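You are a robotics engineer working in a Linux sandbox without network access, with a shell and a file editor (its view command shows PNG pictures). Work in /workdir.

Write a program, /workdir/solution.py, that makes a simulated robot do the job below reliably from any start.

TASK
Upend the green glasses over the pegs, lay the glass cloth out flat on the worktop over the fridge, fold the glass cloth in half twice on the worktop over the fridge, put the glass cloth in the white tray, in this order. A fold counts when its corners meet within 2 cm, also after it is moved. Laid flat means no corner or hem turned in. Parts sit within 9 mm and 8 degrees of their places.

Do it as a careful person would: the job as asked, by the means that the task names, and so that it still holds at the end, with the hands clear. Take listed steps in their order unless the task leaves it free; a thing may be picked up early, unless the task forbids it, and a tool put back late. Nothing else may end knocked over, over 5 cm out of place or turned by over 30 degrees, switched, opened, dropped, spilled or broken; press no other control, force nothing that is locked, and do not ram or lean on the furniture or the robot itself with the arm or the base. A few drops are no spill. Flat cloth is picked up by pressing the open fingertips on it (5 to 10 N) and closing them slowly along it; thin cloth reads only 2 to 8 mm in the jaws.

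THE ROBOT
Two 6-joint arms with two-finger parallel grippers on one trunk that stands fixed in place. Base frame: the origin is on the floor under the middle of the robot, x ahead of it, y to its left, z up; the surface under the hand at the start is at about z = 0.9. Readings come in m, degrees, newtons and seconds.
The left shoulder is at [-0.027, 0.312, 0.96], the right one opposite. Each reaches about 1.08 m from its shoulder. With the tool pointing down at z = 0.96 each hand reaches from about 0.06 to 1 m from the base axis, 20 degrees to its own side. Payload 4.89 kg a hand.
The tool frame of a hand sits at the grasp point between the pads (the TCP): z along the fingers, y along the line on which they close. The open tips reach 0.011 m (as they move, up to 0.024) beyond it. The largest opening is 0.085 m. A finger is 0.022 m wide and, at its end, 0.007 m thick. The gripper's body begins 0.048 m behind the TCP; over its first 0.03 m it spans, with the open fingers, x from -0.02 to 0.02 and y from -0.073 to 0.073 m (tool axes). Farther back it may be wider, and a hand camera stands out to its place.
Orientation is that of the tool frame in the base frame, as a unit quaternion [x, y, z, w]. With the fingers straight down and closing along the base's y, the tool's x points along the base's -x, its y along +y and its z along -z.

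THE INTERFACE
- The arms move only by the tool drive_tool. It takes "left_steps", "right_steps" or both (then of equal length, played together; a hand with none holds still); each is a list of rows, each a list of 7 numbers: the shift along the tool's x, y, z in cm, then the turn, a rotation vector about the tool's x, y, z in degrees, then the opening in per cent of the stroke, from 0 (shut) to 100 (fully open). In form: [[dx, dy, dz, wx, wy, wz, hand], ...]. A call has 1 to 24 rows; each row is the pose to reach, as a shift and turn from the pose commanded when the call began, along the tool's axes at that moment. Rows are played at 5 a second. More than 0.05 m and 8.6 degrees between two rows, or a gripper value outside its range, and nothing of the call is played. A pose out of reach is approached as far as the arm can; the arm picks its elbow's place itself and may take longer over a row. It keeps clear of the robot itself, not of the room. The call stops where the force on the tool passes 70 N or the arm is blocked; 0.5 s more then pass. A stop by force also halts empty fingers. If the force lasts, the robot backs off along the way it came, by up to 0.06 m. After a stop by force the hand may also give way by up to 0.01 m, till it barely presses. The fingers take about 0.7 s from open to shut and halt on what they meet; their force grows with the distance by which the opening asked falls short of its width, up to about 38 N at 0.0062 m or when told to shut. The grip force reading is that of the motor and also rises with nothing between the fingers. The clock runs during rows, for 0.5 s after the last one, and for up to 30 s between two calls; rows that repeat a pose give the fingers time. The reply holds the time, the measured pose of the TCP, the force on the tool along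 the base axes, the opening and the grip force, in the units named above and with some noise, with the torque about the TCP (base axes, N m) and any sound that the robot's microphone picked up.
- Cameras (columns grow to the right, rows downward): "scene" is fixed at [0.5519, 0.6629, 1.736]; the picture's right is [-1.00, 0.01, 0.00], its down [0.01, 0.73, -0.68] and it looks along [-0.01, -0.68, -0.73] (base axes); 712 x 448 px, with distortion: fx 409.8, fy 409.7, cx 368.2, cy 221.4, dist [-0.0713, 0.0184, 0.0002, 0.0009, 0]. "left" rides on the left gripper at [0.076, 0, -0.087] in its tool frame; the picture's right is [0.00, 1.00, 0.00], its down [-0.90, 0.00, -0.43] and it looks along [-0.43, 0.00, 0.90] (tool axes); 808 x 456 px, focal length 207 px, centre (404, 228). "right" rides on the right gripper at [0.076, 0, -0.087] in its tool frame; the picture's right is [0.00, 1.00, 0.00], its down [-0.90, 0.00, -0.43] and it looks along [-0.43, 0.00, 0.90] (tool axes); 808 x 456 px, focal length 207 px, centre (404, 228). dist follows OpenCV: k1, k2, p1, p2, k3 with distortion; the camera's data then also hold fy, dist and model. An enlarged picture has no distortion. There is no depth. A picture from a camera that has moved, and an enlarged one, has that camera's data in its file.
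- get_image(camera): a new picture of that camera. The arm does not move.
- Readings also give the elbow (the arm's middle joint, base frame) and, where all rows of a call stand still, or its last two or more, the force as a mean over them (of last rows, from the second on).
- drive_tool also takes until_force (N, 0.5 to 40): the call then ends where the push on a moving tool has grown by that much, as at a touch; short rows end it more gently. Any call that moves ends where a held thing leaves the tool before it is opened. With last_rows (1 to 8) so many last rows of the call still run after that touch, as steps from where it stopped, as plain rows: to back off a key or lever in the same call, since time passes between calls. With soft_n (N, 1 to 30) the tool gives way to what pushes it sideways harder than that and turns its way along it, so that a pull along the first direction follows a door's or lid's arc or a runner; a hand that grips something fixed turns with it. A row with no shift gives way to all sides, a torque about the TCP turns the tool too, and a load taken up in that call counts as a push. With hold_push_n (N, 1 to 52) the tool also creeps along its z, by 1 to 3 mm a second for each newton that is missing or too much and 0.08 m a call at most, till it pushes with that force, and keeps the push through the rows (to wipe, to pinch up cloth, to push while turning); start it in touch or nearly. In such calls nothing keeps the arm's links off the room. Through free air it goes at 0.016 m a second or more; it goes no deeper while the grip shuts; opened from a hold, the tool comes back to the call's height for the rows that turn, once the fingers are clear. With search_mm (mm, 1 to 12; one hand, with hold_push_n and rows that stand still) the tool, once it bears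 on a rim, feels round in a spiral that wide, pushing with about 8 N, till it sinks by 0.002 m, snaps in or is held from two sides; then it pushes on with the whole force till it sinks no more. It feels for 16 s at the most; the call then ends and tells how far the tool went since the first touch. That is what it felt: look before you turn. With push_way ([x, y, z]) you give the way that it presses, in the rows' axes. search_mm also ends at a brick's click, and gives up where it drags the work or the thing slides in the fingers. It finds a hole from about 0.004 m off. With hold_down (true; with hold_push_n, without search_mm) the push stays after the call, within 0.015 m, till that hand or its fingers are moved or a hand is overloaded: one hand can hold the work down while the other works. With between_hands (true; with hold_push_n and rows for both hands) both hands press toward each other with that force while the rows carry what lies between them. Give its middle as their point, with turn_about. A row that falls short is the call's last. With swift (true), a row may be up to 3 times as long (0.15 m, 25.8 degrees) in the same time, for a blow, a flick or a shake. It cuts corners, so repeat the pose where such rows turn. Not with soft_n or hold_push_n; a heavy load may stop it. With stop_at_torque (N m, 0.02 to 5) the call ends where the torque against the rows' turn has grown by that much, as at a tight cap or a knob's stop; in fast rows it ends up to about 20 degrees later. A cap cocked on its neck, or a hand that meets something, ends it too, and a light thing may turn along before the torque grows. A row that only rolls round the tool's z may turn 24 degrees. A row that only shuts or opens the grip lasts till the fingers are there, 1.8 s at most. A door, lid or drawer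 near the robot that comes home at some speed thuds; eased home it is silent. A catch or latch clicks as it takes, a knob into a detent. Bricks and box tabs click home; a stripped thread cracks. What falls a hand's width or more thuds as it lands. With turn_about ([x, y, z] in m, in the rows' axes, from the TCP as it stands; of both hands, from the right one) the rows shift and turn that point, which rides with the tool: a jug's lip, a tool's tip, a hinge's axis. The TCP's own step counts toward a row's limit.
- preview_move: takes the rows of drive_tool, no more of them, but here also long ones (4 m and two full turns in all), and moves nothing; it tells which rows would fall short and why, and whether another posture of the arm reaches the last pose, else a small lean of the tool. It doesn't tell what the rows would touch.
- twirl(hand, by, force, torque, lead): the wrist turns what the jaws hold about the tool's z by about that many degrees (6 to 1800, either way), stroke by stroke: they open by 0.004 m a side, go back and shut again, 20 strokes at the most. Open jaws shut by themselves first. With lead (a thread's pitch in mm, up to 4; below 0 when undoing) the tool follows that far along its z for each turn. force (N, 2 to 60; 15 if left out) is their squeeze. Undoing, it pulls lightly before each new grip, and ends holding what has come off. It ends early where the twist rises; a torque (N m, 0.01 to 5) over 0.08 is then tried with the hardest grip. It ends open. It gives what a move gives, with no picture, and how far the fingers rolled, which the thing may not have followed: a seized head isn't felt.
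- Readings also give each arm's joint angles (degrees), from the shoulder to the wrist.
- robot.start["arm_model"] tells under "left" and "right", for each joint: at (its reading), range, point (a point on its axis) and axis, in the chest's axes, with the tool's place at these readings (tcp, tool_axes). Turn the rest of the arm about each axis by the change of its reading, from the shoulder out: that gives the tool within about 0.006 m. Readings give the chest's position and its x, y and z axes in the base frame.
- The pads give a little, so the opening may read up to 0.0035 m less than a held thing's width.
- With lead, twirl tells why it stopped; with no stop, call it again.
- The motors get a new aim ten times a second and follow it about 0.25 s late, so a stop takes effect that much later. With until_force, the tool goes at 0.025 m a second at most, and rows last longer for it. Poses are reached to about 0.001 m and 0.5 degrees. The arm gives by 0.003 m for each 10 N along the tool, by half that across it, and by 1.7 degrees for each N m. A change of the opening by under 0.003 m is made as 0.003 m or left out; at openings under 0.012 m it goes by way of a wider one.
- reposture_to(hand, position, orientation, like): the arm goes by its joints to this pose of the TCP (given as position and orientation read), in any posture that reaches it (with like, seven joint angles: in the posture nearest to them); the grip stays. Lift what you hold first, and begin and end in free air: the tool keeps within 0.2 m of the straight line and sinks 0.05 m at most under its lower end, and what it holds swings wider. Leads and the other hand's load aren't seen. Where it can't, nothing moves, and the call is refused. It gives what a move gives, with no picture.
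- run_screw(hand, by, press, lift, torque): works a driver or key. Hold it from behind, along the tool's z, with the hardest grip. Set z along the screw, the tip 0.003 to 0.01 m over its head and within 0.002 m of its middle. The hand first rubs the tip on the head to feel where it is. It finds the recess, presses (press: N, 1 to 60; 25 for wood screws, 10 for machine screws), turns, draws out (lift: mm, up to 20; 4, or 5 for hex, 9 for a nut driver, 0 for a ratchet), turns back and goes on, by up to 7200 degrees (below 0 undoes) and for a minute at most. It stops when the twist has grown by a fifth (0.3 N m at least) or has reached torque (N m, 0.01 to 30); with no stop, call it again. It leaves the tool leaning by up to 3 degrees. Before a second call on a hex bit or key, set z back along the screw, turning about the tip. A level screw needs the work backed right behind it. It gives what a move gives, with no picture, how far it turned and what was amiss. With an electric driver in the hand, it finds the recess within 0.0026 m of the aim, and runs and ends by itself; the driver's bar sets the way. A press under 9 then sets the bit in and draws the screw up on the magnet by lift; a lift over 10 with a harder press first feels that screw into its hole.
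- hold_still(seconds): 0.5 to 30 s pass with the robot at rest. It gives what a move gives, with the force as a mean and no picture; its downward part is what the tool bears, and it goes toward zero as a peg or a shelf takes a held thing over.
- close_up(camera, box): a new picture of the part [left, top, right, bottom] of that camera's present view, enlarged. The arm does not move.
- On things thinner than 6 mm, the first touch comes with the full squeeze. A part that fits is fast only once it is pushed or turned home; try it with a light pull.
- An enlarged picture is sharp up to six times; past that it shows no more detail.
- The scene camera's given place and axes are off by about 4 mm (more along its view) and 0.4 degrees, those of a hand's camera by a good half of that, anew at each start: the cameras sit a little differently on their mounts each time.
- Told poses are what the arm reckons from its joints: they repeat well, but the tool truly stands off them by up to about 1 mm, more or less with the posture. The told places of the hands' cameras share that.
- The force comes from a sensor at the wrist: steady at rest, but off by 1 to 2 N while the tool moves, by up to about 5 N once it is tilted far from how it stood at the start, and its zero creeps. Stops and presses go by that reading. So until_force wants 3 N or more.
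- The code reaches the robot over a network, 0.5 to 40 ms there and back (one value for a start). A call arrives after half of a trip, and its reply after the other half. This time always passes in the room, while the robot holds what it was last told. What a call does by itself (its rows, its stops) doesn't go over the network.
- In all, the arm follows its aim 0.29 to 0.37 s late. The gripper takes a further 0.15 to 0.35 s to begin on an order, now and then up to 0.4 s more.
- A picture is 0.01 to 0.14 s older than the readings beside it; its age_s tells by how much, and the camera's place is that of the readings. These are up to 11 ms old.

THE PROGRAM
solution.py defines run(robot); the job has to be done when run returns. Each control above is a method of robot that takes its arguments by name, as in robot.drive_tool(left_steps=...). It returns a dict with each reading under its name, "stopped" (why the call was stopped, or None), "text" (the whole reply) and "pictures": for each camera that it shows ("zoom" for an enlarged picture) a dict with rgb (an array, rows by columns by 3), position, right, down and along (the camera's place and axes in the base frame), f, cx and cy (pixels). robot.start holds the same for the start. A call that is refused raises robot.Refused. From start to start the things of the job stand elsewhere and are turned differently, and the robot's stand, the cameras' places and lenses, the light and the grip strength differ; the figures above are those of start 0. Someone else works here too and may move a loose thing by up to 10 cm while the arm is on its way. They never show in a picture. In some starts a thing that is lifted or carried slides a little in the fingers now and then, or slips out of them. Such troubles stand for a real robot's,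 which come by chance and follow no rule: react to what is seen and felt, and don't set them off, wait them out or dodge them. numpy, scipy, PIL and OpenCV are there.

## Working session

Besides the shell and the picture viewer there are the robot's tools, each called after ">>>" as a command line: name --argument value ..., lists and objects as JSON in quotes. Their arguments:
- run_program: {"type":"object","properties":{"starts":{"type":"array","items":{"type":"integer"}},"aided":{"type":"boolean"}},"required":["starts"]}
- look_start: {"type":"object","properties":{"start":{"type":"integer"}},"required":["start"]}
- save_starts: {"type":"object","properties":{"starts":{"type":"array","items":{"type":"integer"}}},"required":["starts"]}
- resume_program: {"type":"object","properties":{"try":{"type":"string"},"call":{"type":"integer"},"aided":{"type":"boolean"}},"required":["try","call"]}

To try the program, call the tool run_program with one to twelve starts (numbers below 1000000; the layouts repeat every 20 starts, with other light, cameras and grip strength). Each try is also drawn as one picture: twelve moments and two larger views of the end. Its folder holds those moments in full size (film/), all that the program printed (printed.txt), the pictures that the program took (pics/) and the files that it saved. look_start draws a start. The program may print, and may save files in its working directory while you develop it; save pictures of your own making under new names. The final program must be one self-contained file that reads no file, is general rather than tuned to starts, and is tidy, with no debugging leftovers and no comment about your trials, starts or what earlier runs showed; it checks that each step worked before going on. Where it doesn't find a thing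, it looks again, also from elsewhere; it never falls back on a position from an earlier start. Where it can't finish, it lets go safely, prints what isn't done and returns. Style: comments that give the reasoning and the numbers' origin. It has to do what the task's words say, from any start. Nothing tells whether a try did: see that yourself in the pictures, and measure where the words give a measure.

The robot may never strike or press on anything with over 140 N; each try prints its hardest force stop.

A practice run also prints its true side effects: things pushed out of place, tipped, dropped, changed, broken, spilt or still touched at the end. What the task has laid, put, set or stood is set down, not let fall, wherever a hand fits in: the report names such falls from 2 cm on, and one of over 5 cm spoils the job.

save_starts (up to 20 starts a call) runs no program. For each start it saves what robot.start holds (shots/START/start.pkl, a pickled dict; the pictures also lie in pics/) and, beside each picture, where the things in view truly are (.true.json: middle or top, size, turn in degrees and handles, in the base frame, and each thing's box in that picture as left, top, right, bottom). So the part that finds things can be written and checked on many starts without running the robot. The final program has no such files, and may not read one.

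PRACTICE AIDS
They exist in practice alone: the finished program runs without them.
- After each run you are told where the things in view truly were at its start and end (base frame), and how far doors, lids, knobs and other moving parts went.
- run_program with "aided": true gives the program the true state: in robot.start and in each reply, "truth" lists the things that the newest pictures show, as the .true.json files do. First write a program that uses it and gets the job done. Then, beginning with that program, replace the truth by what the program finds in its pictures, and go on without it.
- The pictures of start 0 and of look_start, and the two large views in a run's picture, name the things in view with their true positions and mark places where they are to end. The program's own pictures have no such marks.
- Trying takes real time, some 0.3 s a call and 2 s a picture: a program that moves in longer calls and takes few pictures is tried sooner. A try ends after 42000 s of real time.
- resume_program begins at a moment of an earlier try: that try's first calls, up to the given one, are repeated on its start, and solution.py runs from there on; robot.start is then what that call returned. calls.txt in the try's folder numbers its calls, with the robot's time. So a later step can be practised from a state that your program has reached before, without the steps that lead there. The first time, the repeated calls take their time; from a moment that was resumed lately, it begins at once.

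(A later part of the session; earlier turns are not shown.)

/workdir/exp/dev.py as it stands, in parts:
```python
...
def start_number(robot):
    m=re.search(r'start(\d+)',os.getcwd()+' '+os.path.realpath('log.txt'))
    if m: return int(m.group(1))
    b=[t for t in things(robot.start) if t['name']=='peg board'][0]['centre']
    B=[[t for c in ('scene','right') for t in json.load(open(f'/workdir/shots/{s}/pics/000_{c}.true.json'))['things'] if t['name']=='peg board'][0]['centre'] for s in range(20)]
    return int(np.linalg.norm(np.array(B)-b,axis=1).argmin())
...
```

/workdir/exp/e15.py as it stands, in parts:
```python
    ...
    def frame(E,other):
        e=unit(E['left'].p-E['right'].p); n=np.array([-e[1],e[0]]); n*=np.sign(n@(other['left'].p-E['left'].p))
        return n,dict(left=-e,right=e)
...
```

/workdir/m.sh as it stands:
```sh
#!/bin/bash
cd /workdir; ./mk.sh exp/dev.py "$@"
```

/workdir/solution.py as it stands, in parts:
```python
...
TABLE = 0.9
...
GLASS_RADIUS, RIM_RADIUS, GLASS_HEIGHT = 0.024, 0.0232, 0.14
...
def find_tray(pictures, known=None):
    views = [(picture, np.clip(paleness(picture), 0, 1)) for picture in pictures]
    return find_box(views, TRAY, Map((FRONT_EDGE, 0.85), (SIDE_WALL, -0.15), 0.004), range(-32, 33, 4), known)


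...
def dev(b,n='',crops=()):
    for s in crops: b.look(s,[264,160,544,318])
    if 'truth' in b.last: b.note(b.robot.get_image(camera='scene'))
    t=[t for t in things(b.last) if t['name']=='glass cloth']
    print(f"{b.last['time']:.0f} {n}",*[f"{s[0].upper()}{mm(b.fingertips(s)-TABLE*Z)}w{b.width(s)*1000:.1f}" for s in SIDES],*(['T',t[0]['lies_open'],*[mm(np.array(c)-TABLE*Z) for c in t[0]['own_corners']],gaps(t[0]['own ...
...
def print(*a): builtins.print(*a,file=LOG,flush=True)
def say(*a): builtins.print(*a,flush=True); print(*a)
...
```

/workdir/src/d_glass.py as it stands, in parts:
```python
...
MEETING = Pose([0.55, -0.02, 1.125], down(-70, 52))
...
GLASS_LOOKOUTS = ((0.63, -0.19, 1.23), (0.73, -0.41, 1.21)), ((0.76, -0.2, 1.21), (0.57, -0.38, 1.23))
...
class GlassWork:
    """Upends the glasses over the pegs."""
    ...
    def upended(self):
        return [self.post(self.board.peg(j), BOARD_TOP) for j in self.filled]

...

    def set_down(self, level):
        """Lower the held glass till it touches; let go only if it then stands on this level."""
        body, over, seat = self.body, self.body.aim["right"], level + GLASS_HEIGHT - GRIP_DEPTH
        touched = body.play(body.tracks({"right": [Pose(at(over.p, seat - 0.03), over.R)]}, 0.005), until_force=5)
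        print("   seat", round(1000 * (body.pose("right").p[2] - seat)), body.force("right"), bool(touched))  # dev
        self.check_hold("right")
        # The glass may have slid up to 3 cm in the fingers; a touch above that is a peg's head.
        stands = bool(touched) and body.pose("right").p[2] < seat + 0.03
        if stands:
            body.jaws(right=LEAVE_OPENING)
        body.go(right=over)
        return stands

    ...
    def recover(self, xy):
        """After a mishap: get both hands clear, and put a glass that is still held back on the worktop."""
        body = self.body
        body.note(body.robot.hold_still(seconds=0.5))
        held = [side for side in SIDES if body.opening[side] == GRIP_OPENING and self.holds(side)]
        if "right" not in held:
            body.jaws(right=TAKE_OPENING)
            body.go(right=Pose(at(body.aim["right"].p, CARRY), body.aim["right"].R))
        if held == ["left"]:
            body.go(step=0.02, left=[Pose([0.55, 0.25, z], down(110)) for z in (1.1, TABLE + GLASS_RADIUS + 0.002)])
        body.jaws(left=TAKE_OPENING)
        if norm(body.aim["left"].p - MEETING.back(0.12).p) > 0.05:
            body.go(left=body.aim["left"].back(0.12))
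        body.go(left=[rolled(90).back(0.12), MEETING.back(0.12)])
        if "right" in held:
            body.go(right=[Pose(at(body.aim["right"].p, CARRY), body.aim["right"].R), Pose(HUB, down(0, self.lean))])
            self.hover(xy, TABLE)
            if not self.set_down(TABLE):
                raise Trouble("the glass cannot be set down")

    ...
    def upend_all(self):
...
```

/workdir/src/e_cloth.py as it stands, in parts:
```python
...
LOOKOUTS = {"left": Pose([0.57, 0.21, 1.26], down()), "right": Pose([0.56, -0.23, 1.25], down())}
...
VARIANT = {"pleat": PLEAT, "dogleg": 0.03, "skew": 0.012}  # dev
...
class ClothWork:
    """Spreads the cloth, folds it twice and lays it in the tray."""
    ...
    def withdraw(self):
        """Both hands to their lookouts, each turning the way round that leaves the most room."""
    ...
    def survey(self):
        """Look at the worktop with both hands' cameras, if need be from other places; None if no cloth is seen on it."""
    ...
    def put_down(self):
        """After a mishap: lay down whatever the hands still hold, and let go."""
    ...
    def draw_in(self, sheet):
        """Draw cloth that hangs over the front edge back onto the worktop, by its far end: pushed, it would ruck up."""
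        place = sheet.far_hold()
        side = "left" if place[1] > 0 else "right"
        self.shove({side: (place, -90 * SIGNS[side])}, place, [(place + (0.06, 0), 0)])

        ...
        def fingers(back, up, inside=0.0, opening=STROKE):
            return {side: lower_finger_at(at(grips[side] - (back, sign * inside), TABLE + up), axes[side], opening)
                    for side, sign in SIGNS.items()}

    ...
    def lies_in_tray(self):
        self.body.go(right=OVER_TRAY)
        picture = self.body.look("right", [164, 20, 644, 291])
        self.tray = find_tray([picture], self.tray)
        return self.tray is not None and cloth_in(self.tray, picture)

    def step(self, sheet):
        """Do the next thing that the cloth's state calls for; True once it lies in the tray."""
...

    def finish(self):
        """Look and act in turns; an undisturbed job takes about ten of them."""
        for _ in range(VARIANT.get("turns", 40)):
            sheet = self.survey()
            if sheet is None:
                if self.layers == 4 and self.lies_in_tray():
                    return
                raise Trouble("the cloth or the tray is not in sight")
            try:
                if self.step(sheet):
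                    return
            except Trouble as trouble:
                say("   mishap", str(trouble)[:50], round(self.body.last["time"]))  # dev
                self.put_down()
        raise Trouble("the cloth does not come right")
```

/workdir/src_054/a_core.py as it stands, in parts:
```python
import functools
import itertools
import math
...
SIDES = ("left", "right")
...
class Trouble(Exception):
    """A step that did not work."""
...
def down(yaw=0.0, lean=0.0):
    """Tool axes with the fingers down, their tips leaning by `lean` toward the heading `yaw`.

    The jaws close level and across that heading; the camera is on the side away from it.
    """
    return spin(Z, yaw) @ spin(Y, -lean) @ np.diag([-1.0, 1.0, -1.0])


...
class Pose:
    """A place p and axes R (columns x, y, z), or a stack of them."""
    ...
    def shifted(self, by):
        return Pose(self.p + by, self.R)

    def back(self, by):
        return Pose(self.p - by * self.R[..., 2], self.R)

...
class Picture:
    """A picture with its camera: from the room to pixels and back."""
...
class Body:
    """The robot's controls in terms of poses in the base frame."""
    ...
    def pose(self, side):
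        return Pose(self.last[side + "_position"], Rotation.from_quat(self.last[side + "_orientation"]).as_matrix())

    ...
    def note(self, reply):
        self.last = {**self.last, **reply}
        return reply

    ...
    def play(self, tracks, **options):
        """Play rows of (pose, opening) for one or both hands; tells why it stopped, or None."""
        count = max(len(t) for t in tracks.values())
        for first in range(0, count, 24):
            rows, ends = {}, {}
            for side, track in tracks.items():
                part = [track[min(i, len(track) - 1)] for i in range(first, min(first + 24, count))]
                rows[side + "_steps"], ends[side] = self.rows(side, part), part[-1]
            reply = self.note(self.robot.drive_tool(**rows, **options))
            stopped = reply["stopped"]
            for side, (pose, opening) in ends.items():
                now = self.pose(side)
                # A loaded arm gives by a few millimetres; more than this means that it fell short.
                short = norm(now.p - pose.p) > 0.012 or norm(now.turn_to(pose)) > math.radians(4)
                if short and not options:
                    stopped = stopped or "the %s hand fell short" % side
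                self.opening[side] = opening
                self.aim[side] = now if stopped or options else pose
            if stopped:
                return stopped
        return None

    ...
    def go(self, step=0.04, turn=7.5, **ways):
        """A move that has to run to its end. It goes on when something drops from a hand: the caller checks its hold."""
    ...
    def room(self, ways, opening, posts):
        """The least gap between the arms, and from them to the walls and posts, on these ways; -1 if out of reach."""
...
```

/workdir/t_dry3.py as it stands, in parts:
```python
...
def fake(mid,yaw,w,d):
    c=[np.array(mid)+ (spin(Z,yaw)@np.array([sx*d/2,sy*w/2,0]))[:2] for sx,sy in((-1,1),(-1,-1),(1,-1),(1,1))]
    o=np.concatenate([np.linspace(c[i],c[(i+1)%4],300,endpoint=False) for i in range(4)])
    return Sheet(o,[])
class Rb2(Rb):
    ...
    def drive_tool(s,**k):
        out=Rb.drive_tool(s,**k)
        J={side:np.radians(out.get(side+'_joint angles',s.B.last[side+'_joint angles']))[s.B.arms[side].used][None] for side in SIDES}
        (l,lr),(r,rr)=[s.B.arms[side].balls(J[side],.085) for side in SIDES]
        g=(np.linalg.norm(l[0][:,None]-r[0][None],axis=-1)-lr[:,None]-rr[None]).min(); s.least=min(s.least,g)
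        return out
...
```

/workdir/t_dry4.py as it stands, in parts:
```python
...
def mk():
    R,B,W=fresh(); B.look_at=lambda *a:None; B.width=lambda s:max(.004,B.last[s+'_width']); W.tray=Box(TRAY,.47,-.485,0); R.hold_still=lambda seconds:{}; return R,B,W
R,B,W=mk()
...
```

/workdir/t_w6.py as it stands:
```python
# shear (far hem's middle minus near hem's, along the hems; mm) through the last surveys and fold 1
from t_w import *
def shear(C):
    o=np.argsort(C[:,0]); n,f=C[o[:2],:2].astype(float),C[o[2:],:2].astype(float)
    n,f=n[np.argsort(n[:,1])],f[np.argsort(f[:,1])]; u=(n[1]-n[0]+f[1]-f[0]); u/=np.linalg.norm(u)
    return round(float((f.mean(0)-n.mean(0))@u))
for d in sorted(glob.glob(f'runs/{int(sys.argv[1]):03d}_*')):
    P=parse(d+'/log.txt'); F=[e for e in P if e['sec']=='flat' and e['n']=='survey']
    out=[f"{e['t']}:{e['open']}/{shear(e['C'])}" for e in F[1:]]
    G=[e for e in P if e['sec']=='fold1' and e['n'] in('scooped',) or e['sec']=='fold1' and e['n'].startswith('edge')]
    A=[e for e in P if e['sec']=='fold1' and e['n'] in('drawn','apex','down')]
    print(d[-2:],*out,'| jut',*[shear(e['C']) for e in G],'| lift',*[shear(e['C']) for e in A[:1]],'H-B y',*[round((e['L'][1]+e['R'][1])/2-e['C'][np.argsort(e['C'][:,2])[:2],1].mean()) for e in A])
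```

```bash
cd /workdir && cat > ed.py <<'E'
def edit(p,pairs):
    s=open(p).read()
    for a,b in pairs:
        assert s.count(a)==1,(p,a[:60],s.count(a))
        s=s.replace(a,b)
    open(p,'w').write(s)
E
python - <<'E'
from ed import edit
s=open('src/e_cloth.py').read()
s=s[:s.index('    def finish(self):')]+'''    def finish(self):
        """Look and act in turns till the cloth lies in the tray; an undisturbed job takes about twelve of them."""
        for _ in range(VARIANT.get("turns", 40)):
            try:
                sheet = self.survey()
                if sheet is None:
                    break
                if self.step(sheet):
                    return
            except Trouble as trouble:
                say("   mishap", str(trouble)[:50], round(self.body.last["time"]))  # dev
                self.put_down()
        else:
            raise Trouble("the cloth does not come right")
        if self.layers < 4 or not self.lies_in_tray():
            raise Trouble("the cloth or the tray is not in sight")
'''
open('src/e_cloth.py','w').write(s)
edit('src/a_core.py',[
('''import functools
''','''"""Upend the glasses over the pegs; lay the cloth flat, fold it twice and put it in the tray.

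Everything is found in the hand cameras' pictures. Lengths are in metres, angles in degrees, places in the base frame.
"""
import contextlib
import functools
'''),
('''            reply = self.note(self.robot.drive_tool(**rows, **options))
            stopped = reply["stopped"]
''','''            try:
                stopped = self.note(self.robot.drive_tool(**rows, **options))["stopped"]
            except self.robot.Refused as refusal:
                return "refused: %s" % refusal
'''),
])
edit('src/d_glass.py',[
('''    def set_down(self, level):
        """Lower the held glass till it touches; let go only if it then stands on this level."""''',
'''    def set_down(self, level, leeway=0.03):
        """Lower the held glass till it touches; let go only if it then stands on this level.

        It may have slid up to 3 cm in the fingers; a touch above that is a peg's head.
        """'''),
('''        # The glass may have slid up to 3 cm in the fingers; a touch above that is a peg's head.
        stands = bool(touched) and body.pose("right").p[2] < seat + 0.03''','''        stands = bool(touched) and body.pose("right").p[2] < seat + leeway'''),
('''            if not self.set_down(TABLE):''','''            if not self.set_down(TABLE, GLASS_HEIGHT / 2):'''),
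])
E
cat > src/f_run.py <<'E'


def run(robot):
    body = Body(robot)
    glasses, cloth = GlassWork(body), None
    try:
        glasses.upend_all()
        cloth = ClothWork(body, find_tray([Picture(robot.start["pictures"]["right"])]), glasses.upended())
        cloth.finish()
        print("Done: the glasses are on the pegs and the folded cloth is in the tray.")
    except Trouble as trouble:
        # A glass has been put back where its step failed; cloth may still be in the fingers.
        if cloth is not None:
            with contextlib.suppress(Trouble):
                cloth.put_down()
                cloth.withdraw()
        steps = ["upending the glasses", "laying the cloth flat and folding it", "the second fold", "putting the cloth in the tray"]
        print("Stopped, as %s. Not done: %s." % (trouble, "; ".join(steps[0 if cloth is None else cloth.layers.bit_length():])))
E
cat mk.sh; cat > final.sh <<'E'
#!/bin/bash
cd /workdir; cat src/*.py | grep -v '# dev$' | sed 's/except Trouble as trouble:  # quiet/except Trouble:/' > solution.py; python -m pyflakes solution.py 2>/dev/null; grep -n 'VARIANT\|dev(' solution.py; wc -l solution.py
E
chmod +x final.sh
cat > t_dry5.py <<'E'
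from t_dry4 import *
print('--- lookouts')
R,B,W=mk()
for sh in ((0.1, -0.1, 0), (-0.08, -0.16, -0.03)):
    ways={s:[LOOKOUTS[s].shifted(sh)] for s in SIDES}; print(round(B.room(ways,0,[(.766,-.146,1.056)]),3)); B.go(**ways)
W.withdraw(); B.go(left=[Pose([0.45, 0.2, 1.22], down(-30, 20)), MEETING.back(0.12)])
for L in GLASS_LOOKOUTS:
    for l in L:
        w={'right':[Pose(l,down())]}; print(l,round(B.room(w,0.074,[]),3)); B.go(**w)
print('draw in'); R,B,W=mk(); W.draw_in(fake((.5,.06),0,.155,.435)); print(R.least); W.withdraw(); W.draw_in(fake((.4,-.06),0,.155,.22)); print(R.least)
E
sed -i "s/^    R,B,W=fresh(); B.look_at=lambda \*a:None;/    R,B,W=fresh(); W.curls_up=lambda s:False; W.lies_in_tray=lambda:True; W.reversals=2; B.look_at=lambda *a:None;/" t_dry4.py; python t_dry5.py 2>&1 | cut -c1-150 | grep -v '^mishap.* 0\.0[1-9]\|^mishap.* 0\.[1-9]' | tail -40
```

```text
#!/bin/bash
# mk.sh [experiment]: joins the parts (and an experiment's run) into solution.py
cd /workdir; cat src/*.py $@ > solution.py; python3 -m py_compile solution.py
== fold1
== fold1
== fold1
== fold1
== fold1
== fold1
== fold1
== fold1
== fold1
== fold1
== fold1
== fold1
== fold2
== fold2
== fold2
== fold2
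== fold2
== fold2
== fold2
== fold2
== fold2
== fold2
== fold2
== fold2
   tray [ 470. -485.]
   tray [ 470. -485.]
   tray [ 470. -485.]
   tray [ 470. -485.]
   tray [ 470. -485.]
   tray [ 470. -485.]
--- lookouts
0.091
0.052
(0.63, -0.19, 1.23) 0.12
(0.73, -0.41, 1.21) 0.024
(0.76, -0.2, 1.21) 0.067
(0.57, -0.38, 1.23) 0.054
draw in
0.19473532186865722
0.16886285654083968
```

```bash
cd /workdir && cat > exp/e40.py <<'E'
whole=run
def run(robot):
    n=start_number(robot); VARIANT.update(turns=22,dogleg=.03*(n%2),skew=.012*(n//2%2))
    old=ClothWork.finish
    def finish(self):
        print('== flat')
        try: old(self)
        except Exception as e:
            say('TROUBLE',repr(e)[:100],round(self.body.last['time'])); print(traceback.format_exc()[-900:]); print(self.body.last['text'][:300]); dev(self.body,'trouble'); raise
    ClothWork.finish=finish
    whole(robot)
E
./m.sh exp/e40.py && cp -r src src_055
```

```text
(no output)
```

>>> run_program --starts '[84,85,86,87,88,89,90,91,96,97,98,99]' --aided true

```text
start 84: the program ran to its end; ended at 639 s after 382 calls; force stops 0; side effects: none; picture: runs/055_start84/film.png
truly, at the start (base frame, m): peg board middle [0.8, -0.303, 0.947], turned -80.0 degrees; green juice glass middle [0.633, -0.139, 0.97], turned -89.0 degrees; green juice glass middle [0.636, -0.252, 0.97], turned -70.0 degrees; green juice glass middle [0.644, -0.331, 0.97], turned -106.0 degrees; green juice glass middle [0.671, -0.432, 0.97], turned -98.0 degrees; green juice glass middle [0.706, -0.538, 0.97], turned -93.0 degrees; glass cloth middle [0.473, -0.271, 0.916], its own corners [[0.364, -0.347, 0.901], [0.594, -0.36, 0.903], [0.588, -0.198, 0.901], [0.357, -0.215, 0.901]], 28%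 lying open; worktop over the fridge top [0.57, 0.06, 0.9], turned -90.0 degrees; cloth tray top [0.488, -0.484, 0.904], turned 3.0 degrees; white tray middle [0.488, -0.484, 0.915], turned 3.0 degrees
truly, at the end (base frame, m): peg board middle [0.8, -0.303, 0.947], turned -80.0 degrees; green juice glass middle [0.787, -0.234, 0.986], turned -175.0 degrees; green juice glass middle [0.823, -0.44, 0.986], turned 141.0 degrees; green juice glass middle [0.81, -0.37, 0.986], turned -155.0 degrees; green juice glass middle [0.796, -0.302, 0.986], turned -108.0 degrees; green juice glass middle [0.774, -0.166, 0.986], turned -165.0 degrees; glass cloth middle [0.485, -0.479, 0.909], its own corners [[0.367, -0.416, 0.905], [0.384, -0.404, 0.908], [0.381, -0.401, 0.905], [0.382, -0.415, 0.911]], 26% lying open; worktop over the fridge top [0.57, 0.06, 0.9], turned -90.0 degrees; cloth tray top [0.488, -0.484, 0.904], turned 3.0 degrees; white tray middle [0.488, -0.484, 0.915], turned 3.0 degrees; small wine glass middle [0.62, 0.495, 0.976], turned -90.0 degrees
truly, parts that move: kitchen scale tare button slides from 0 (shut) to 2 (open) mm: -0 at the start, -0 to -0 on the way, -0 at the end; fridge wall switch turns from 0 (shut) to 14 (open) degrees: -0 at the start, -0 to -0 on the way, -0 at the end; kettle switch turns from 0 (shut) to 14 (open) degrees: 0 at the start, 0 to 0 on the way, 0 at the end
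glass: the right hand holds no glass

start 85: the program ran to its end; ended at 609 s after 356 calls; force stops 0; side effects: none; picture: runs/055_start85/film.png
truly, at the start (base frame, m): peg board middle [0.778, -0.285, 0.947], turned -85.0 degrees; green juice glass middle [0.666, -0.118, 0.97], turned -74.0 degrees; green juice glass middle [0.677, -0.292, 0.97], turned -89.0 degrees; green juice glass middle [0.66, -0.364, 0.97], turned -89.0 degrees; green juice glass middle [0.667, -0.443, 0.97], turned -97.0 degrees; green juice glass middle [0.699, -0.557, 0.97], turned -88.0 degrees; glass cloth middle [0.473, -0.271, 0.916], its own corners [[0.364, -0.347, 0.901], [0.594, -0.36, 0.903], [0.588, -0.198, 0.901], [0.357, -0.215, 0.901]], 28% lying open; worktop over the fridge top [0.57, 0.06, 0.9], turned -90.0 degrees; cloth tray top [0.481, -0.485, 0.904], turned 0.0 degrees; white tray middle [0.481, -0.485, 0.915], turned 0.0 degrees
truly, at the end (base frame, m): peg board middle [0.778, -0.285, 0.947], turned -85.0 degrees; green juice glass middle [0.762, -0.147, 0.986], turned -105.0 degrees; green juice glass middle [0.78, -0.356, 0.986], turned -175.0 degrees; green juice glass middle [0.785, -0.425, 0.986], turned -38.0 degrees; green juice glass middle [0.774, -0.285, 0.986], turned -125.0 degrees; green juice glass middle [0.77, -0.216, 0.986], turned 95.0 degrees; glass cloth middle [0.48, -0.48, 0.909], its own corners [[0.365, -0.417, 0.907], [0.377, -0.407, 0.91], [0.372, -0.402, 0.905], [0.38, -0.414, 0.912]], 27% lying open; worktop over the fridge top [0.57, 0.06, 0.9], turned -90.0 degrees; cloth tray top [0.481, -0.485, 0.904], turned 0.0 degrees; white tray middle [0.481, -0.485, 0.915], turned 0.0 degrees
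truly, parts that move: kitchen scale tare button slides from 0 (shut) to 2 (open) mm: -0 at the start, -0 to -0 on the way, -0 at the end; fridge wall switch turns from 0 (shut) to 14 (open) degrees: -0 at the start, -0 to -0 on the way, -0 at the end; kettle switch turns from 0 (shut) to 14 (open) degrees: 0 at the start, 0 to 0 on the way, 0 at the end

start 86: the program ran to its end; ended at 625 s after 368 calls; force stops 0; side effects: none; picture: runs/055_start86/film.png
truly, at the start (base frame, m): peg board middle [0.842, -0.25, 0.947], turned -95.0 degrees; green juice glass middle [0.573, -0.119, 0.97], turned -103.0 degrees; green juice glass middle [0.634, -0.285, 0.97], turned -99.0 degrees; green juice glass middle [0.738, -0.34, 0.97], turned -130.0 degrees; green juice glass middle [0.707, -0.425, 0.97], turned -96.0 degrees; green juice glass middle [0.741, -0.53, 0.97], turned -116.0 degrees; glass cloth middle [0.473, -0.271, 0.916], its own corners [[0.364, -0.347, 0.901], [0.594, -0.361, 0.903], [0.588, -0.199, 0.901], [0.357, -0.215, 0.901]], 28% lying open; worktop over the fridge top [0.57, 0.06, 0.9], turned -90.0 degrees; cloth tray top [0.48, -0.478, 0.904], turned 2.0 degrees; white tray middle [0.48, -0.478, 0.915], turned 2.0 degrees
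truly, at the end (base frame, m): peg board middle [0.842, -0.25, 0.947], turned -95.0 degrees; green juice glass middle [0.845, -0.252, 0.986], turned -5.0 degrees; green juice glass middle [0.84, -0.322, 0.986], turned -1.0 degrees; green juice glass middle [0.835, -0.393, 0.986], turned -21.0 degrees; green juice glass middle [0.856, -0.114, 0.986], turned -111.0 degrees; green juice glass middle [0.85, -0.185, 0.986], turned -62.0 degrees; glass cloth middle [0.477, -0.487, 0.909], its own corners [[0.362, -0.411, 0.909], [0.386, -0.404, 0.907], [0.386, -0.403, 0.905], [0.372, -0.423, 0.912]], 26% lying open; worktop over the fridge top [0.57, 0.06, 0.9], turned -90.0 degrees; cloth tray top [0.48, -0.478, 0.904], turned 2.0 degrees; white tray middle [0.48, -0.478, 0.915], turned 2.0 degrees; small wine glass middle [0.62, 0.495, 0.976], turned -90.0 degrees
truly, parts that move: kitchen scale tare button slides from 0 (shut) to 2 (open) mm: -0 at the start, -0 to -0 on the way, -0 at the end; fridge wall switch turns from 0 (shut) to 14 (open) degrees: -0 at the start, -0 to -0 on the way, -0 at the end; kettle switch turns from 0 (shut) to 14 (open) degrees: 0 at the start, 0 to 0 on the way, 0 at the end

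start 87: the program ran to its end; ended at 613 s after 364 calls; force stops 0; side effects: none; picture: runs/055_start87/film.png
truly, at the start (base frame, m): peg board middle [0.789, -0.341, 0.947], turned -89.0 degrees; green juice glass middle [0.657, -0.084, 0.97], turned -127.0 degrees; green juice glass middle [0.692, -0.269, 0.97], turned -107.0 degrees; green juice glass middle [0.696, -0.351, 0.97], turned -88.0 degrees; green juice glass middle [0.704, -0.443, 0.97], turned -85.0 degrees; green juice glass middle [0.676, -0.528, 0.97], turned -77.0 degrees; glass cloth middle [0.473, -0.271, 0.916], its own corners [[0.364, -0.347, 0.901], [0.594, -0.36, 0.903], [0.588, -0.198, 0.901], [0.357, -0.215, 0.901]], 28% lying open; worktop over the fridge top [0.57, 0.06, 0.9], turned -90.0 degrees; cloth tray top [0.496, -0.486, 0.904], turned 0.0 degrees; white tray middle [0.496, -0.486, 0.915], turned 0.0 degrees
truly, at the end (base frame, m): peg board middle [0.789, -0.341, 0.947], turned -89.0 degrees; green juice glass middle [0.783, -0.203, 0.986], turned -52.0 degrees; green juice glass middle [0.789, -0.343, 0.986], turned -74.0 degrees; green juice glass middle [0.788, -0.484, 0.986], turned 149.0 degrees; green juice glass middle [0.784, -0.27, 0.986], turned 106.0 degrees; green juice glass middle [0.787, -0.412, 0.986], turned 98.0 degrees; glass cloth middle [0.482, -0.483, 0.908], its own corners [[0.37, -0.417, 0.905], [0.384, -0.402, 0.909], [0.382, -0.404, 0.905], [0.381, -0.419, 0.915]], 27% lying open; worktop over the fridge top [0.57, 0.06, 0.9], turned -90.0 degrees; cloth tray top [0.496, -0.486, 0.904], turned 0.0 degrees; white tray middle [0.496, -0.486, 0.915], turned 0.0 degrees; small wine glass middle [0.62, 0.495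, 0.976], turned -90.0 degrees
truly, parts that move: kitchen scale tare button slides from 0 (shut) to 2 (open) mm: -0 at the start, -0 to -0 on the way, -0 at the end; fridge wall switch turns from 0 (shut) to 14 (open) degrees: -0 at the start, -0 to -0 on the way, -0 at the end; kettle switch turns from 0 (shut) to 14 (open) degrees: 0 at the start, 0 to 0 on the way, 0 at the end

start 88: the program ran to its end; ended at 307 s after 171 calls; force stops 0; side effects: none; picture: runs/055_start88/film.png
truly, at the start (base frame, m): peg board middle [0.878, -0.253, 0.947], turned -71.0 degrees; green juice glass middle [0.691, -0.169, 0.97], turned -112.0 degrees; green juice glass middle [0.734, -0.26, 0.97], turned -104.0 degrees; green juice glass middle [0.724, -0.355, 0.97], turned -76.0 degrees; green juice glass middle [0.701, -0.437, 0.97], turned -95.0 degrees; green juice glass middle [0.667, -0.529, 0.97], turned -84.0 degrees; glass cloth middle [0.473, -0.271, 0.916], its own corners [[0.364, -0.347, 0.901], [0.594, -0.361, 0.903], [0.588, -0.199, 0.901], [0.357, -0.215, 0.901]], 28% lying open; worktop over the fridge top [0.57, 0.06, 0.9], turned -90.0 degrees; cloth tray top [0.484, -0.485, 0.904], turned 3.0 degrees; white tray middle [0.484, -0.485, 0.915], turned 3.0 degrees
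truly, at the end (base frame, m): peg board middle [0.878, -0.253, 0.947], turned -71.0 degrees; green juice glass middle [0.73, -0.083, 0.924], turned 164.0 degrees; green juice glass middle [0.897, -0.32, 0.986], turned -135.0 degrees; green juice glass middle [0.921, -0.386, 0.986], turned -54.0 degrees; green juice glass middle [0.877, -0.254, 0.986], turned 165.0 degrees; green juice glass middle [0.828, -0.122, 0.986], turned -165.0 degrees; glass cloth middle [0.473, -0.271, 0.916], its own corners [[0.364, -0.347, 0.901], [0.594, -0.361, 0.903], [0.588, -0.199, 0.901], [0.357, -0.215, 0.901]], 28% lying open; worktop over the fridge top [0.57, 0.06, 0.9], turned -90.0 degrees; cloth tray top [0.484, -0.485, 0.904], turned 3.0 degrees; fridge wall switch middle [1.084, 0.0, 1.125], turned to -0.0 degrees (shut 0.0, open 14.0)
truly, parts that move: fridge wall switch turns from 0 (shut) to 14 (open) degrees: -0 at the start, -0 to -0 on the way, -0 at the end; kitchen scale tare button slides from 0 (shut) to 2 (open) mm: -0 at the start, -0 to -0 on the way, -0 at the end
glass: the right hand holds no glass

start 89: the program ran to its end; ended at 710 s after 415 calls; force stops 0; side effects: none; picture: runs/055_start89/film.png
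truly, at the start (base frame, m): peg board middle [0.872, -0.307, 0.947], turned -106.0 degrees; green juice glass middle [0.566, -0.104, 0.97], turned -55.0 degrees; green juice glass middle [0.739, -0.254, 0.97], turned -87.0 degrees; green juice glass middle [0.713, -0.361, 0.97], turned -125.0 degrees; green juice glass middle [0.716, -0.438, 0.97], turned -89.0 degrees; green juice glass middle [0.696, -0.531, 0.97], turned -107.0 degrees; glass cloth middle [0.473, -0.271, 0.916], its own corners [[0.364, -0.347, 0.901], [0.594, -0.361, 0.903], [0.588, -0.199, 0.901], [0.357, -0.215, 0.901]], 28% lying open; worktop over the fridge top [0.57, 0.06, 0.9], turned -90.0 degrees; cloth tray top [0.48, -0.494, 0.904], turned 0.0 degrees; white tray middle [0.48, -0.494, 0.915], turned 0.0 degrees
truly, at the end (base frame, m): peg board middle [0.872, -0.307, 0.947], turned -106.0 degrees; green juice glass middle [0.848, -0.377, 0.986], turned -125.0 degrees; green juice glass middle [0.867, -0.306, 0.986], turned -23.0 degrees; green juice glass middle [0.886, -0.24, 0.986], turned 26.0 degrees; green juice glass middle [0.905, -0.173, 0.986], turned -169.0 degrees; green juice glass middle [0.829, -0.443, 0.986], turned 129.0 degrees; glass cloth middle [0.471, -0.501, 0.909], its own corners [[0.366, -0.416, 0.905], [0.381, -0.417, 0.907], [0.378, -0.413, 0.905], [0.38, -0.419, 0.91]], 26% lying open; worktop over the fridge top [0.57, 0.06, 0.9], turned -90.0 degrees; cloth tray top [0.48, -0.494, 0.904], turned 0.0 degrees; white tray middle [0.48, -0.494, 0.915], turned 0.0 degrees; small wine glass middle [0.62, 0.495, 0.976], turned -90.0 degrees
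truly, parts that move: kitchen scale tare button slides from 0 (shut) to 2 (open) mm: -0 at the start, -0 to -0 on the way, -0 at the end; fridge wall switch turns from 0 (shut) to 14 (open) degrees: -0 at the start, -0 to -0 on the way, -0 at the end; kettle switch turns from 0 (shut) to 14 (open) degrees: 0 at the start, 0 to 0 on the way, 0 at the end

start 90: the program ran to its end; ended at 634 s after 371 calls; force stops 0; side effects: none; picture: runs/055_start90/film.png
truly, at the start (base frame, m): peg board middle [0.865, -0.294, 0.947], turned -70.0 degrees; green juice glass middle [0.641, -0.114, 0.97], turned -64.0 degrees; green juice glass middle [0.642, -0.263, 0.97], turned -109.0 degrees; green juice glass middle [0.711, -0.337, 0.97], turned -89.0 degrees; green juice glass middle [0.715, -0.406, 0.97], turned -101.0 degrees; green juice glass middle [0.67, -0.508, 0.97], turned -129.0 degrees; glass cloth middle [0.473, -0.271, 0.916], its own corners [[0.364, -0.347, 0.901], [0.594, -0.361, 0.903], [0.588, -0.199, 0.901], [0.357, -0.215, 0.901]], 28% lying open; worktop over the fridge top [0.57, 0.06, 0.9], turned -90.0 degrees; cloth tray top [0.471, -0.481, 0.904], turned 0.0 degrees; white tray middle [0.471, -0.481, 0.915], turned 0.0 degrees
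truly, at the end (base frame, m): peg board middle [0.865, -0.294, 0.947], turned -70.0 degrees; green juice glass middle [0.911, -0.421, 0.986], turned -137.0 degrees; green juice glass middle [0.815, -0.159, 0.986], turned -131.0 degrees; green juice glass middle [0.84, -0.225, 0.986], turned -151.0 degrees; green juice glass middle [0.888, -0.356, 0.986], turned -58.0 degrees; green juice glass middle [0.863, -0.293, 0.986], turned -161.0 degrees; glass cloth middle [0.475, -0.481, 0.909], its own corners [[0.361, -0.413, 0.91], [0.373, -0.411, 0.907], [0.37, -0.402, 0.905], [0.372, -0.416, 0.911]], 25% lying open; worktop over the fridge top [0.57, 0.06, 0.9], turned -90.0 degrees; cloth tray top [0.471, -0.481, 0.904], turned 0.0 degrees; white tray middle [0.471, -0.481, 0.915], turned 0.0 degrees; small wine glass middle [0.62, 0.495, 0.976], turned -90.0 degrees
truly, parts that move: kitchen scale tare button slides from 0 (shut) to 2 (open) mm: -0 at the start, -0 to -0 on the way, -0 at the end; fridge wall switch turns from 0 (shut) to 14 (open) degrees: -0 at the start, -0 to -0 on the way, -0 at the end; kettle switch turns from 0 (shut) to 14 (open) degrees: 0 at the start, 0 to 0 on the way, 0 at the end

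start 91: the program ran to its end; ended at 607 s after 356 calls; force stops 0; side effects: none; picture: runs/055_start91/film.png
truly, at the start (base frame, m): peg board middle [0.834, -0.344, 0.947], turned -92.0 degrees; green juice glass middle [0.662, -0.16, 0.97], turned -101.0 degrees; green juice glass middle [0.689, -0.271, 0.97], turned -104.0 degrees; green juice glass middle [0.657, -0.339, 0.97], turned -89.0 degrees; green juice glass middle [0.727, -0.347, 0.97], turned -86.0 degrees; green juice glass middle [0.73, -0.499, 0.97], turned -121.0 degrees; glass cloth middle [0.473, -0.271, 0.916], its own corners [[0.364, -0.347, 0.901], [0.594, -0.361, 0.903], [0.588, -0.199, 0.901], [0.357, -0.215, 0.901]], 28% lying open; worktop over the fridge top [0.57, 0.06, 0.9], turned -90.0 degrees; cloth tray top [0.491, -0.494, 0.904], turned -2.0 degrees; white tray middle [0.491, -0.494, 0.915], turned -2.0 degrees
truly, at the end (base frame, m): peg board middle [0.834, -0.344, 0.947], turned -92.0 degrees; green juice glass middle [0.837, -0.202, 0.986], turned -78.0 degrees; green juice glass middle [0.83, -0.413, 0.986], turned -67.0 degrees; green juice glass middle [0.835, -0.272, 0.986], turned -11.0 degrees; green juice glass middle [0.832, -0.344, 0.986], turned -175.0 degrees; green juice glass middle [0.826, -0.483, 0.986], turned -160.0 degrees; glass cloth middle [0.478, -0.498, 0.911], its own corners [[0.38, -0.407, 0.908], [0.394, -0.408, 0.908], [0.392, -0.402, 0.905], [0.392, -0.417, 0.913]], 26% lying open; worktop over the fridge top [0.57, 0.06, 0.9], turned -90.0 degrees; cloth tray top [0.491, -0.494, 0.904], turned -2.0 degrees; white tray middle [0.491, -0.494, 0.915], turned -2.0 degrees; small wine glass middle [0.62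, 0.495, 0.976], turned -90.0 degrees
truly, parts that move: kitchen scale tare button slides from 0 (shut) to 2 (open) mm: -0 at the start, -0 to -0 on the way, -0 at the end; fridge wall switch turns from 0 (shut) to 14 (open) degrees: -0 at the start, -0 to -0 on the way, -0 at the end; kettle switch turns from 0 (shut) to 14 (open) degrees: 0 at the start, 0 to 0 on the way, 0 at the end

start 96: the program ran to its end; ended at 611 s after 368 calls; force stops 0; side effects: none; picture: runs/055_start96/film.png
truly, at the start (base frame, m): peg board middle [0.807, -0.375, 0.947], turned -86.0 degrees; green juice glass middle [0.65, -0.182, 0.97], turned -96.0 degrees; green juice glass middle [0.664, -0.256, 0.97], turned -93.0 degrees; green juice glass middle [0.689, -0.348, 0.97], turned -69.0 degrees; green juice glass middle [0.679, -0.447, 0.97], turned -98.0 degrees; green juice glass middle [0.675, -0.534, 0.97], turned -64.0 degrees; glass cloth middle [0.473, -0.271, 0.916], its own corners [[0.364, -0.347, 0.901], [0.594, -0.361, 0.903], [0.588, -0.199, 0.901], [0.357, -0.215, 0.901]], 28% lying open; worktop over the fridge top [0.57, 0.06, 0.9], turned -90.0 degrees; cloth tray top [0.448, -0.496, 0.904], turned 0.0 degrees; white tray middle [0.448, -0.496, 0.915], turned 0.0 degrees
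truly, at the end (base frame, m): peg board middle [0.807, -0.375, 0.947], turned -86.0 degrees; green juice glass middle [0.807, -0.369, 0.986], turned -164.0 degrees; green juice glass middle [0.811, -0.439, 0.986], turned 145.0 degrees; green juice glass middle [0.799, -0.229, 0.986], turned -110.0 degrees; green juice glass middle [0.815, -0.509, 0.986], turned 159.0 degrees; green juice glass middle [0.803, -0.299, 0.986], turned 94.0 degrees; glass cloth middle [0.451, -0.49, 0.909], its own corners [[0.336, -0.426, 0.912], [0.352, -0.415, 0.907], [0.348, -0.411, 0.905], [0.346, -0.425, 0.911]], 27% lying open; worktop over the fridge top [0.57, 0.06, 0.9], turned -90.0 degrees; cloth tray top [0.448, -0.495, 0.904], turned 0.0 degrees; white tray middle [0.448, -0.495, 0.915], turned 0.0 degrees; small wine glass middle [0.62, 0.495, 0.976], turned -90.0 degrees
truly, parts that move: kitchen scale tare button slides from 0 (shut) to 2 (open) mm: -0 at the start, -0 to -0 on the way, -0 at the end; fridge wall switch turns from 0 (shut) to 14 (open) degrees: -0 at the start, -0 to -0 on the way, -0 at the end; kettle switch turns from 0 (shut) to 14 (open) degrees: 0 at the start, 0 to 0 on the way, 0 at the end

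start 97: the program ran to its end; ended at 645 s after 375 calls; force stops 0; side effects: none; picture: runs/055_start97/film.png
truly, at the start (base frame, m): peg board middle [0.845, -0.304, 0.947], turned -81.0 degrees; green juice glass middle [0.649, -0.127, 0.97], turned -116.0 degrees; green juice glass middle [0.636, -0.262, 0.97], turned -78.0 degrees; green juice glass middle [0.729, -0.312, 0.97], turned -82.0 degrees; green juice glass middle [0.661, -0.444, 0.97], turned -97.0 degrees; green juice glass middle [0.716, -0.528, 0.97], turned -78.0 degrees; glass cloth middle [0.473, -0.271, 0.916], its own corners [[0.364, -0.347, 0.901], [0.594, -0.361, 0.903], [0.588, -0.199, 0.901], [0.357, -0.215, 0.901]], 28% lying open; worktop over the fridge top [0.57, 0.06, 0.9], turned -90.0 degrees; cloth tray top [0.464, -0.495, 0.904], turned -1.0 degrees; white tray middle [0.464, -0.495, 0.915], turned -1.0 degrees
truly, at the end (base frame, m): peg board middle [0.845, -0.304, 0.947], turned -81.0 degrees; green juice glass middle [0.866, -0.447, 0.986], turned -117.0 degrees; green juice glass middle [0.834, -0.241, 0.986], turned -174.0 degrees; green juice glass middle [0.854, -0.378, 0.986], turned -169.0 degrees; green juice glass middle [0.843, -0.308, 0.986], turned 166.0 degrees; green juice glass middle [0.822, -0.168, 0.986], turned 132.0 degrees; glass cloth middle [0.467, -0.497, 0.909], its own corners [[0.359, -0.42, 0.907], [0.372, -0.415, 0.907], [0.372, -0.412, 0.905], [0.37, -0.423, 0.91]], 26% lying open; worktop over the fridge top [0.57, 0.06, 0.9], turned -90.0 degrees; cloth tray top [0.464, -0.495, 0.904], turned -1.0 degrees; white tray middle [0.464, -0.495, 0.915], turned -1.0 degrees; small wine glass middle [0.62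, 0.495, 0.976], turned -90.0 degrees
truly, parts that move: kitchen scale tare button slides from 0 (shut) to 2 (open) mm: -0 at the start, -0 to -0 on the way, -0 at the end; fridge wall switch turns from 0 (shut) to 14 (open) degrees: -0 at the start, -0 to -0 on the way, -0 at the end; kettle switch turns from 0 (shut) to 14 (open) degrees: 0 at the start, 0 to 0 on the way, 0 at the end
glass: the right hand holds no glass

start 98: the program ran to its end; ended at 658 s after 388 calls; force stops 0; side effects: none; picture: runs/055_start98/film.png
truly, at the start (base frame, m): peg board middle [0.769, -0.329, 0.947], turned -91.0 degrees; green juice glass middle [0.58, -0.124, 0.97], turned -59.0 degrees; green juice glass middle [0.683, -0.271, 0.97], turned -103.0 degrees; green juice glass middle [0.687, -0.349, 0.97], turned -93.0 degrees; green juice glass middle [0.677, -0.435, 0.97], turned -100.0 degrees; green juice glass middle [0.681, -0.549, 0.97], turned -73.0 degrees; glass cloth middle [0.473, -0.271, 0.916], its own corners [[0.364, -0.347, 0.901], [0.594, -0.361, 0.903], [0.588, -0.199, 0.901], [0.357, -0.215, 0.901]], 28% lying open; worktop over the fridge top [0.57, 0.06, 0.9], turned -90.0 degrees; cloth tray top [0.482, -0.49, 0.904], turned 2.0 degrees; white tray middle [0.482, -0.49, 0.915], turned 2.0 degrees
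truly, at the end (base frame, m): peg board middle [0.769, -0.329, 0.947], turned -91.0 degrees; green juice glass middle [0.768, -0.4, 0.986], turned 146.0 degrees; green juice glass middle [0.77, -0.26, 0.986], turned -166.0 degrees; green juice glass middle [0.772, -0.33, 0.986], turned -157.0 degrees; green juice glass middle [0.773, -0.191, 0.986], turned -105.0 degrees; green juice glass middle [0.769, -0.47, 0.986], turned 125.0 degrees; glass cloth middle [0.475, -0.492, 0.91], its own corners [[0.36, -0.414, 0.906], [0.391, -0.422, 0.919], [0.374, -0.419, 0.909], [0.364, -0.418, 0.907]], 27% lying open; worktop over the fridge top [0.57, 0.06, 0.9], turned -90.0 degrees; cloth tray top [0.481, -0.489, 0.904], turned 3.0 degrees; white tray middle [0.481, -0.489, 0.915], turned 3.0 degrees
truly, parts that move: kitchen scale tare button slides from 0 (shut) to 2 (open) mm: -0 at the start, -0 to -0 on the way, -0 at the end; fridge wall switch turns from 0 (shut) to 14 (open) degrees: -0 at the start, -0 to -0 on the way, -0 at the end; kettle switch turns from 0 (shut) to 14 (open) degrees: 0 at the start, 0 to 0 on the way, 0 at the end

start 99: the program ran to its end; ended at 642 s after 375 calls; force stops 0; side effects: none; picture: runs/055_start99/film.png
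truly, at the start (base frame, m): peg board middle [0.812, -0.369, 0.947], turned -81.0 degrees; green juice glass middle [0.631, -0.154, 0.97], turned -68.0 degrees; green juice glass middle [0.691, -0.26, 0.97], turned -73.0 degrees; green juice glass middle [0.653, -0.35, 0.97], turned -76.0 degrees; green juice glass middle [0.646, -0.445, 0.97], turned -86.0 degrees; green juice glass middle [0.664, -0.527, 0.97], turned -93.0 degrees; glass cloth middle [0.473, -0.271, 0.916], its own corners [[0.364, -0.347, 0.901], [0.594, -0.36, 0.903], [0.588, -0.198, 0.901], [0.357, -0.215, 0.901]], 28% lying open; worktop over the fridge top [0.57, 0.06, 0.9], turned -90.0 degrees; cloth tray top [0.461, -0.49, 0.904], turned -3.0 degrees; white tray middle [0.461, -0.49, 0.915], turned -3.0 degrees
truly, at the end (base frame, m): peg board middle [0.813, -0.369, 0.947], turned -82.0 degrees; green juice glass middle [0.797, -0.232, 0.986], turned -112.0 degrees; green juice glass middle [0.818, -0.368, 0.986], turned -87.0 degrees; green juice glass middle [0.807, -0.301, 0.986], turned 175.0 degrees; green juice glass middle [0.837, -0.509, 0.986], turned 146.0 degrees; green juice glass middle [0.826, -0.437, 0.986], turned 122.0 degrees; glass cloth middle [0.467, -0.493, 0.909], its own corners [[0.367, -0.408, 0.906], [0.375, -0.407, 0.906], [0.377, -0.404, 0.905], [0.368, -0.427, 0.911]], 27% lying open; worktop over the fridge top [0.57, 0.06, 0.9], turned -90.0 degrees; cloth tray top [0.461, -0.49, 0.904], turned -3.0 degrees; white tray middle [0.461, -0.49, 0.915], turned -3.0 degrees
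truly, parts that move: kitchen scale tare button slides from 0 (shut) to 2 (open) mm: -0 at the start, -0 to -0 on the way, -0 at the end; fridge wall switch turns from 0 (shut) to 14 (open) degrees: -0 at the start, -0 to -0 on the way, -0 at the end; kettle switch turns from 0 (shut) to 14 (open) degrees: 0 at the start, 0 to 0 on the way, 0 at the end
```

```bash
cd /workdir; python t_w3.py 55 f1,f2,scoop,laid,end; python t_w6.py 55 | cut -c1-200; python t_w5.py 55
```

```text
84 f1 L -5, -3 R  7,  1 | scoop L -4, -5 R  9,  2 | f2 L -2, -5 R  4, 10 RL-10, 17 max 20 | scoop L -3, -1 R  4,  6 RL-10, 11 max 24 | laid L -3, -1 R  3,  4 RL -7,  7 max 23 | end L -3, -3 R -1, 15 RL-12, 17 max 21
85 f1 L -4, -5 R  7,  3 | scoop L -3, -6 R  7,  2 | f2 L -3, -6 R  5,  8 RL -5,  8 max 17 | scoop L -2, -3 R  2,  5 RL -8,  7 max 16 | laid L -2, -2 R  3,  3 RL -6,  5 max 17 | end L -5, -5 R -3, 15 RL-10, 12 max 17
86 f1 L -4, -1 R 10, -2 | scoop L -3, -3 R 15,  1 | f2 L -3, -4 R 14,  7 RL -4, 16 max 25 | scoop L -2,  1 R 12,  5 RL -8, 15 max 33 | laid L -1,  0 R 15,  0 RL -3,  8 max 34 | end L -1,  0 R 12, 10 RL -7, 24 max 26
87 f1 L -3, -3 R  9,  1 | scoop L -3, -6 R 10,  1 | f2 L -1, -6 R  8,  7 RL-11, 12 max 21 | scoop L -1, 13 R  4,-15 RL-10, -6 max 43 | laid L  5,  6 R  0, -8 RL-12, -1 max 45 | end L  2, -2 R  2, 11 RL-15, 14 max 21
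89 f1 L-10, -3 R  8,  1 | scoop L -8, -5 R  8,  2 | f2 L -7, -5 R  6, 10 RL -1, 15 max 15 | scoop L -7, -3 R  6,  8 RL -1, 11 max 18 | laid L -6, -1 R  6,  5 RL  2,  7 max 18 | end L -4, -3 R  3, 14 RL  1, 15 max 15
90 f1 L -9,  1 R 11,  1 | scoop L -8, -3 R 10,  1 | f2 L -7, -2 R  9,  7 RL  0, 11 max 17 | scoop L -7, -1 R  7,  4 RL -1,  5 max 18 | laid L -9, -1 R  7,  2 RL  1,  4 max 19 | end L -9, -3 R  3, 11 RL -2, 12 max 15
91 f1 L -3, -4 R  8, -1 | scoop L -4, -5 R 14,  2 | f2 L -4, -4 R 16, 10 RL -2, 17 max 23 | scoop L -4, -2 R 14,  7 RL -3, 13 max 25 | laid L -4, -1 R 15,  3 RL  1,  7 max 24 | end L -6, -2 R 10, 12 RL  1, 14 max 17
96 f1 L -5, -5 R  4,  0 | scoop L -4, -6 R  5,  3 | f2 L -4, -6 R  5,  7 RL -5, 14 max 16 | scoop L -5, -2 R  3,  4 RL -7,  9 max 20 | laid L -5, -1 R  1,  3 RL -6,  6 max 19 | end L -4, -4 R -1, 10 RL-11, 16 max 20
97 f1 L -1, -2 R 10,  1 | scoop L -1, -3 R 12,  1 | f2 L -1, -4 R 10,  7 RL -3, 14 max 15 | scoop L -2, -2 R 10,  4 RL -4, 10 max 20 | laid L -2, -1 R  9,  2 RL -1,  7 max 20 | end L -3,  0 R  3, 11 RL -5, 13 max 15
98 f1 L -4, -2 R  8,  4 | scoop L -4, -3 R  9,  2 | f2 L -4, -3 R  7,  8 RL -3, -5 max 22 | scoop L -3, -2 R  5,  4 RL -4, -3 max 16 | laid L -3, -2 R  7,  3 RL -4, -1 max 16 | end L -4, -4 R  3, 17 RL -1,-10 max 35
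99 f1 L -2, -2 R 20, -2 | scoop L -3, -2 R 21,  3 | f2 L -2, -2 R 24,  3 RL  1,  6 max 26 | scoop L -2, -2 R 20,  3 RL -3,  7 max 29 | laid L -2,  0 R 21, -1 RL -1,  4 max 31 | end L -3,  2 R 19,  1 RL -1,  8 max 25
84 360:0.47/67 400:0.8/44 419:1.0/11 433:1.0/7 447:0.99/2 | jut 6 7 | lift 6 H-B y -6 -6 -1
85 335:0.46/71 379:0.81/24 399:1.0/9 413:1.0/7 427:1.0/3 | jut 6 6 | lift 9 H-B y -10 -9 -2
86 337:0.47/86 375:0.84/37 396:0.99/12 410:1.0/7 425:1.0/3 | jut 7 7 | lift 5 H-B y -2 -2 2
87 337:0.47/100 376:0.76/7 396:0.99/12 410:1.0/8 424:1.0/5 | jut 5 4 5 | lift 6 H-B y -6 -6 -1
88 | jut | lift H-B y
89 336:0.47/66 376:0.77/34 396:0.98/17 411:0.97/-30 427:0.97/21 449:0.98/18 466:0.98/-28 481:0.97/19 503:0.99/15 517:1.0/9 531:1.0/5 | jut 7 7 | lift 7 H-B y -6 -6 -2
90 334:0.56/101 348:0.51/28 401:0.76/11 421:1.0/9 435:1.0/6 449:1.0/4 | jut 6 8 | lift 5 H-B y 0 0 2
91 336:0.46/76 376:0.83/34 396:1.0/10 410:1.0/6 424:1.0/2 | jut 4 8 | lift 11 H-B y -9 -8 -1
96 331:0.47/73 369:0.81/22 390:1.0/9 404:1.0/6 417:1.0/5 | jut 8 6 | lift 8 H-B y -8 -10 -2
97 373:0.49/98 411:0.83/23 432:1.0/8 446:1.0/5 461:1.0/2 | jut 4 7 | lift 9 H-B y -8 -8 0
98 339:0.48/70 391:0.74/12 411:0.99/15 425:1.0/8 439:1.0/6 455:1.0/-10 472:1.0/9 | jut 8 10 | lift 10 H-B y -10 -10 -1
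99 337:0.48/76 396:0.73/-6 415:0.99/14 430:1.0/10 444:1.0/8 | jut 6 11 | lift 7 H-B y -8 -8 0
84 c 2 est 14 19 pull 7 bite3,4 S 27 23 A 27 24 D 25 25 lat -22 -14 | tip err [-2  0] slid [-1  0] | H-B [-34  28] LH-RH 4 | after -H x [35 30 47 37] y [-28 -26 -16 -12]
85 c 2 est 11 16 pull 7 bite3,4 S 24 18 A 23 18 D 21 18 lat -24 -16 | tip err [-4  0] slid [-5  2] | H-B [-30  27] LH-RH 7 | after -H x [30 24 32 24] y [-29 -26 -21 -16]
86 c 2 est 13 17 pull 9 bite3,4 S 27 25 A 27 26 D 27 27 lat -24 -10 | tip err [1 2] slid [-2 -2] | H-B [-28  32] LH-RH 3 | after -H x [28 24 40 33] y [-34 -31 -27 -13]
87 c 2 est 17 22 pull 8 bite3,4 S 29 26 A 29 27 D 28 28 lat -19 -9 | tip err [-2 -1] slid [-1 -2] | H-B [-38  28] LH-RH 7 | after -H x [39 33 45 38] y [-28 -27 -16  -8]
89 c 2 est 14 21 pull 7 bite3,4 S 30 25 A 30 25 D 30 26 lat -22 -14 | tip err [ 0 -1] slid [0 0] | H-B [-35  28] LH-RH 9 | after -H x [35 30 45 35] y [-28 -21 -20 -14]
90 c 2 est 12 15 pull 7 bite3,4 S 25 21 A 25 22 D 25 23 lat -26 -16 | tip err [-1  3] slid [-5  0] | H-B [-25  31] LH-RH 4 | after -H x [27 25 36 29] y [-31 -24 -24 -15]
91 c 2 est 14 18 pull 10 bite3,4 S 30 26 A 29 26 D 28 27 lat -20 -6 | tip err [-1  1] slid [ 0 -2] | H-B [-35  29] LH-RH 5 | after -H x [35 31 48 38] y [-29 -25 -23  -7]
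96 c 2 est 13 16 pull 7 bite3,4 S 27 20 A 27 21 D 26 23 lat -23 -18 | tip err [-5  3] slid [-5  1] | H-B [-29  30] LH-RH 5 | after -H x [30 24 38 31] y [-31 -27 -22 -17]
97 c 2 est 12 16 pull 10 bite3,4 S 24 21 A 23 22 D 23 24 lat -25 -13 | tip err [-1  1] slid [-5  0] | H-B [-27  27] LH-RH 6 | after -H x [28 24 38 31] y [-29 -28 -25 -15]
98 c 0 est 15 19 pull 8 bite3,4 S 22 16 A 21 16 D 21 17 lat -26 -18 | tip err [-1  5] slid [0 0] | H-B [-34  35] LH-RH 8 | after -H x [34 31 26 18] y [-35 -31 -28 -21]
99 c 2 est 11 16 pull 8 bite3,4 S 25 24 A 23 24 D 25 25 lat -29 -11 | tip err [-1  3] slid [-3 -7] | H-B [-27  37] LH-RH 7 | after -H x [27 25 31 28] y [-38 -36 -37 -13]
```

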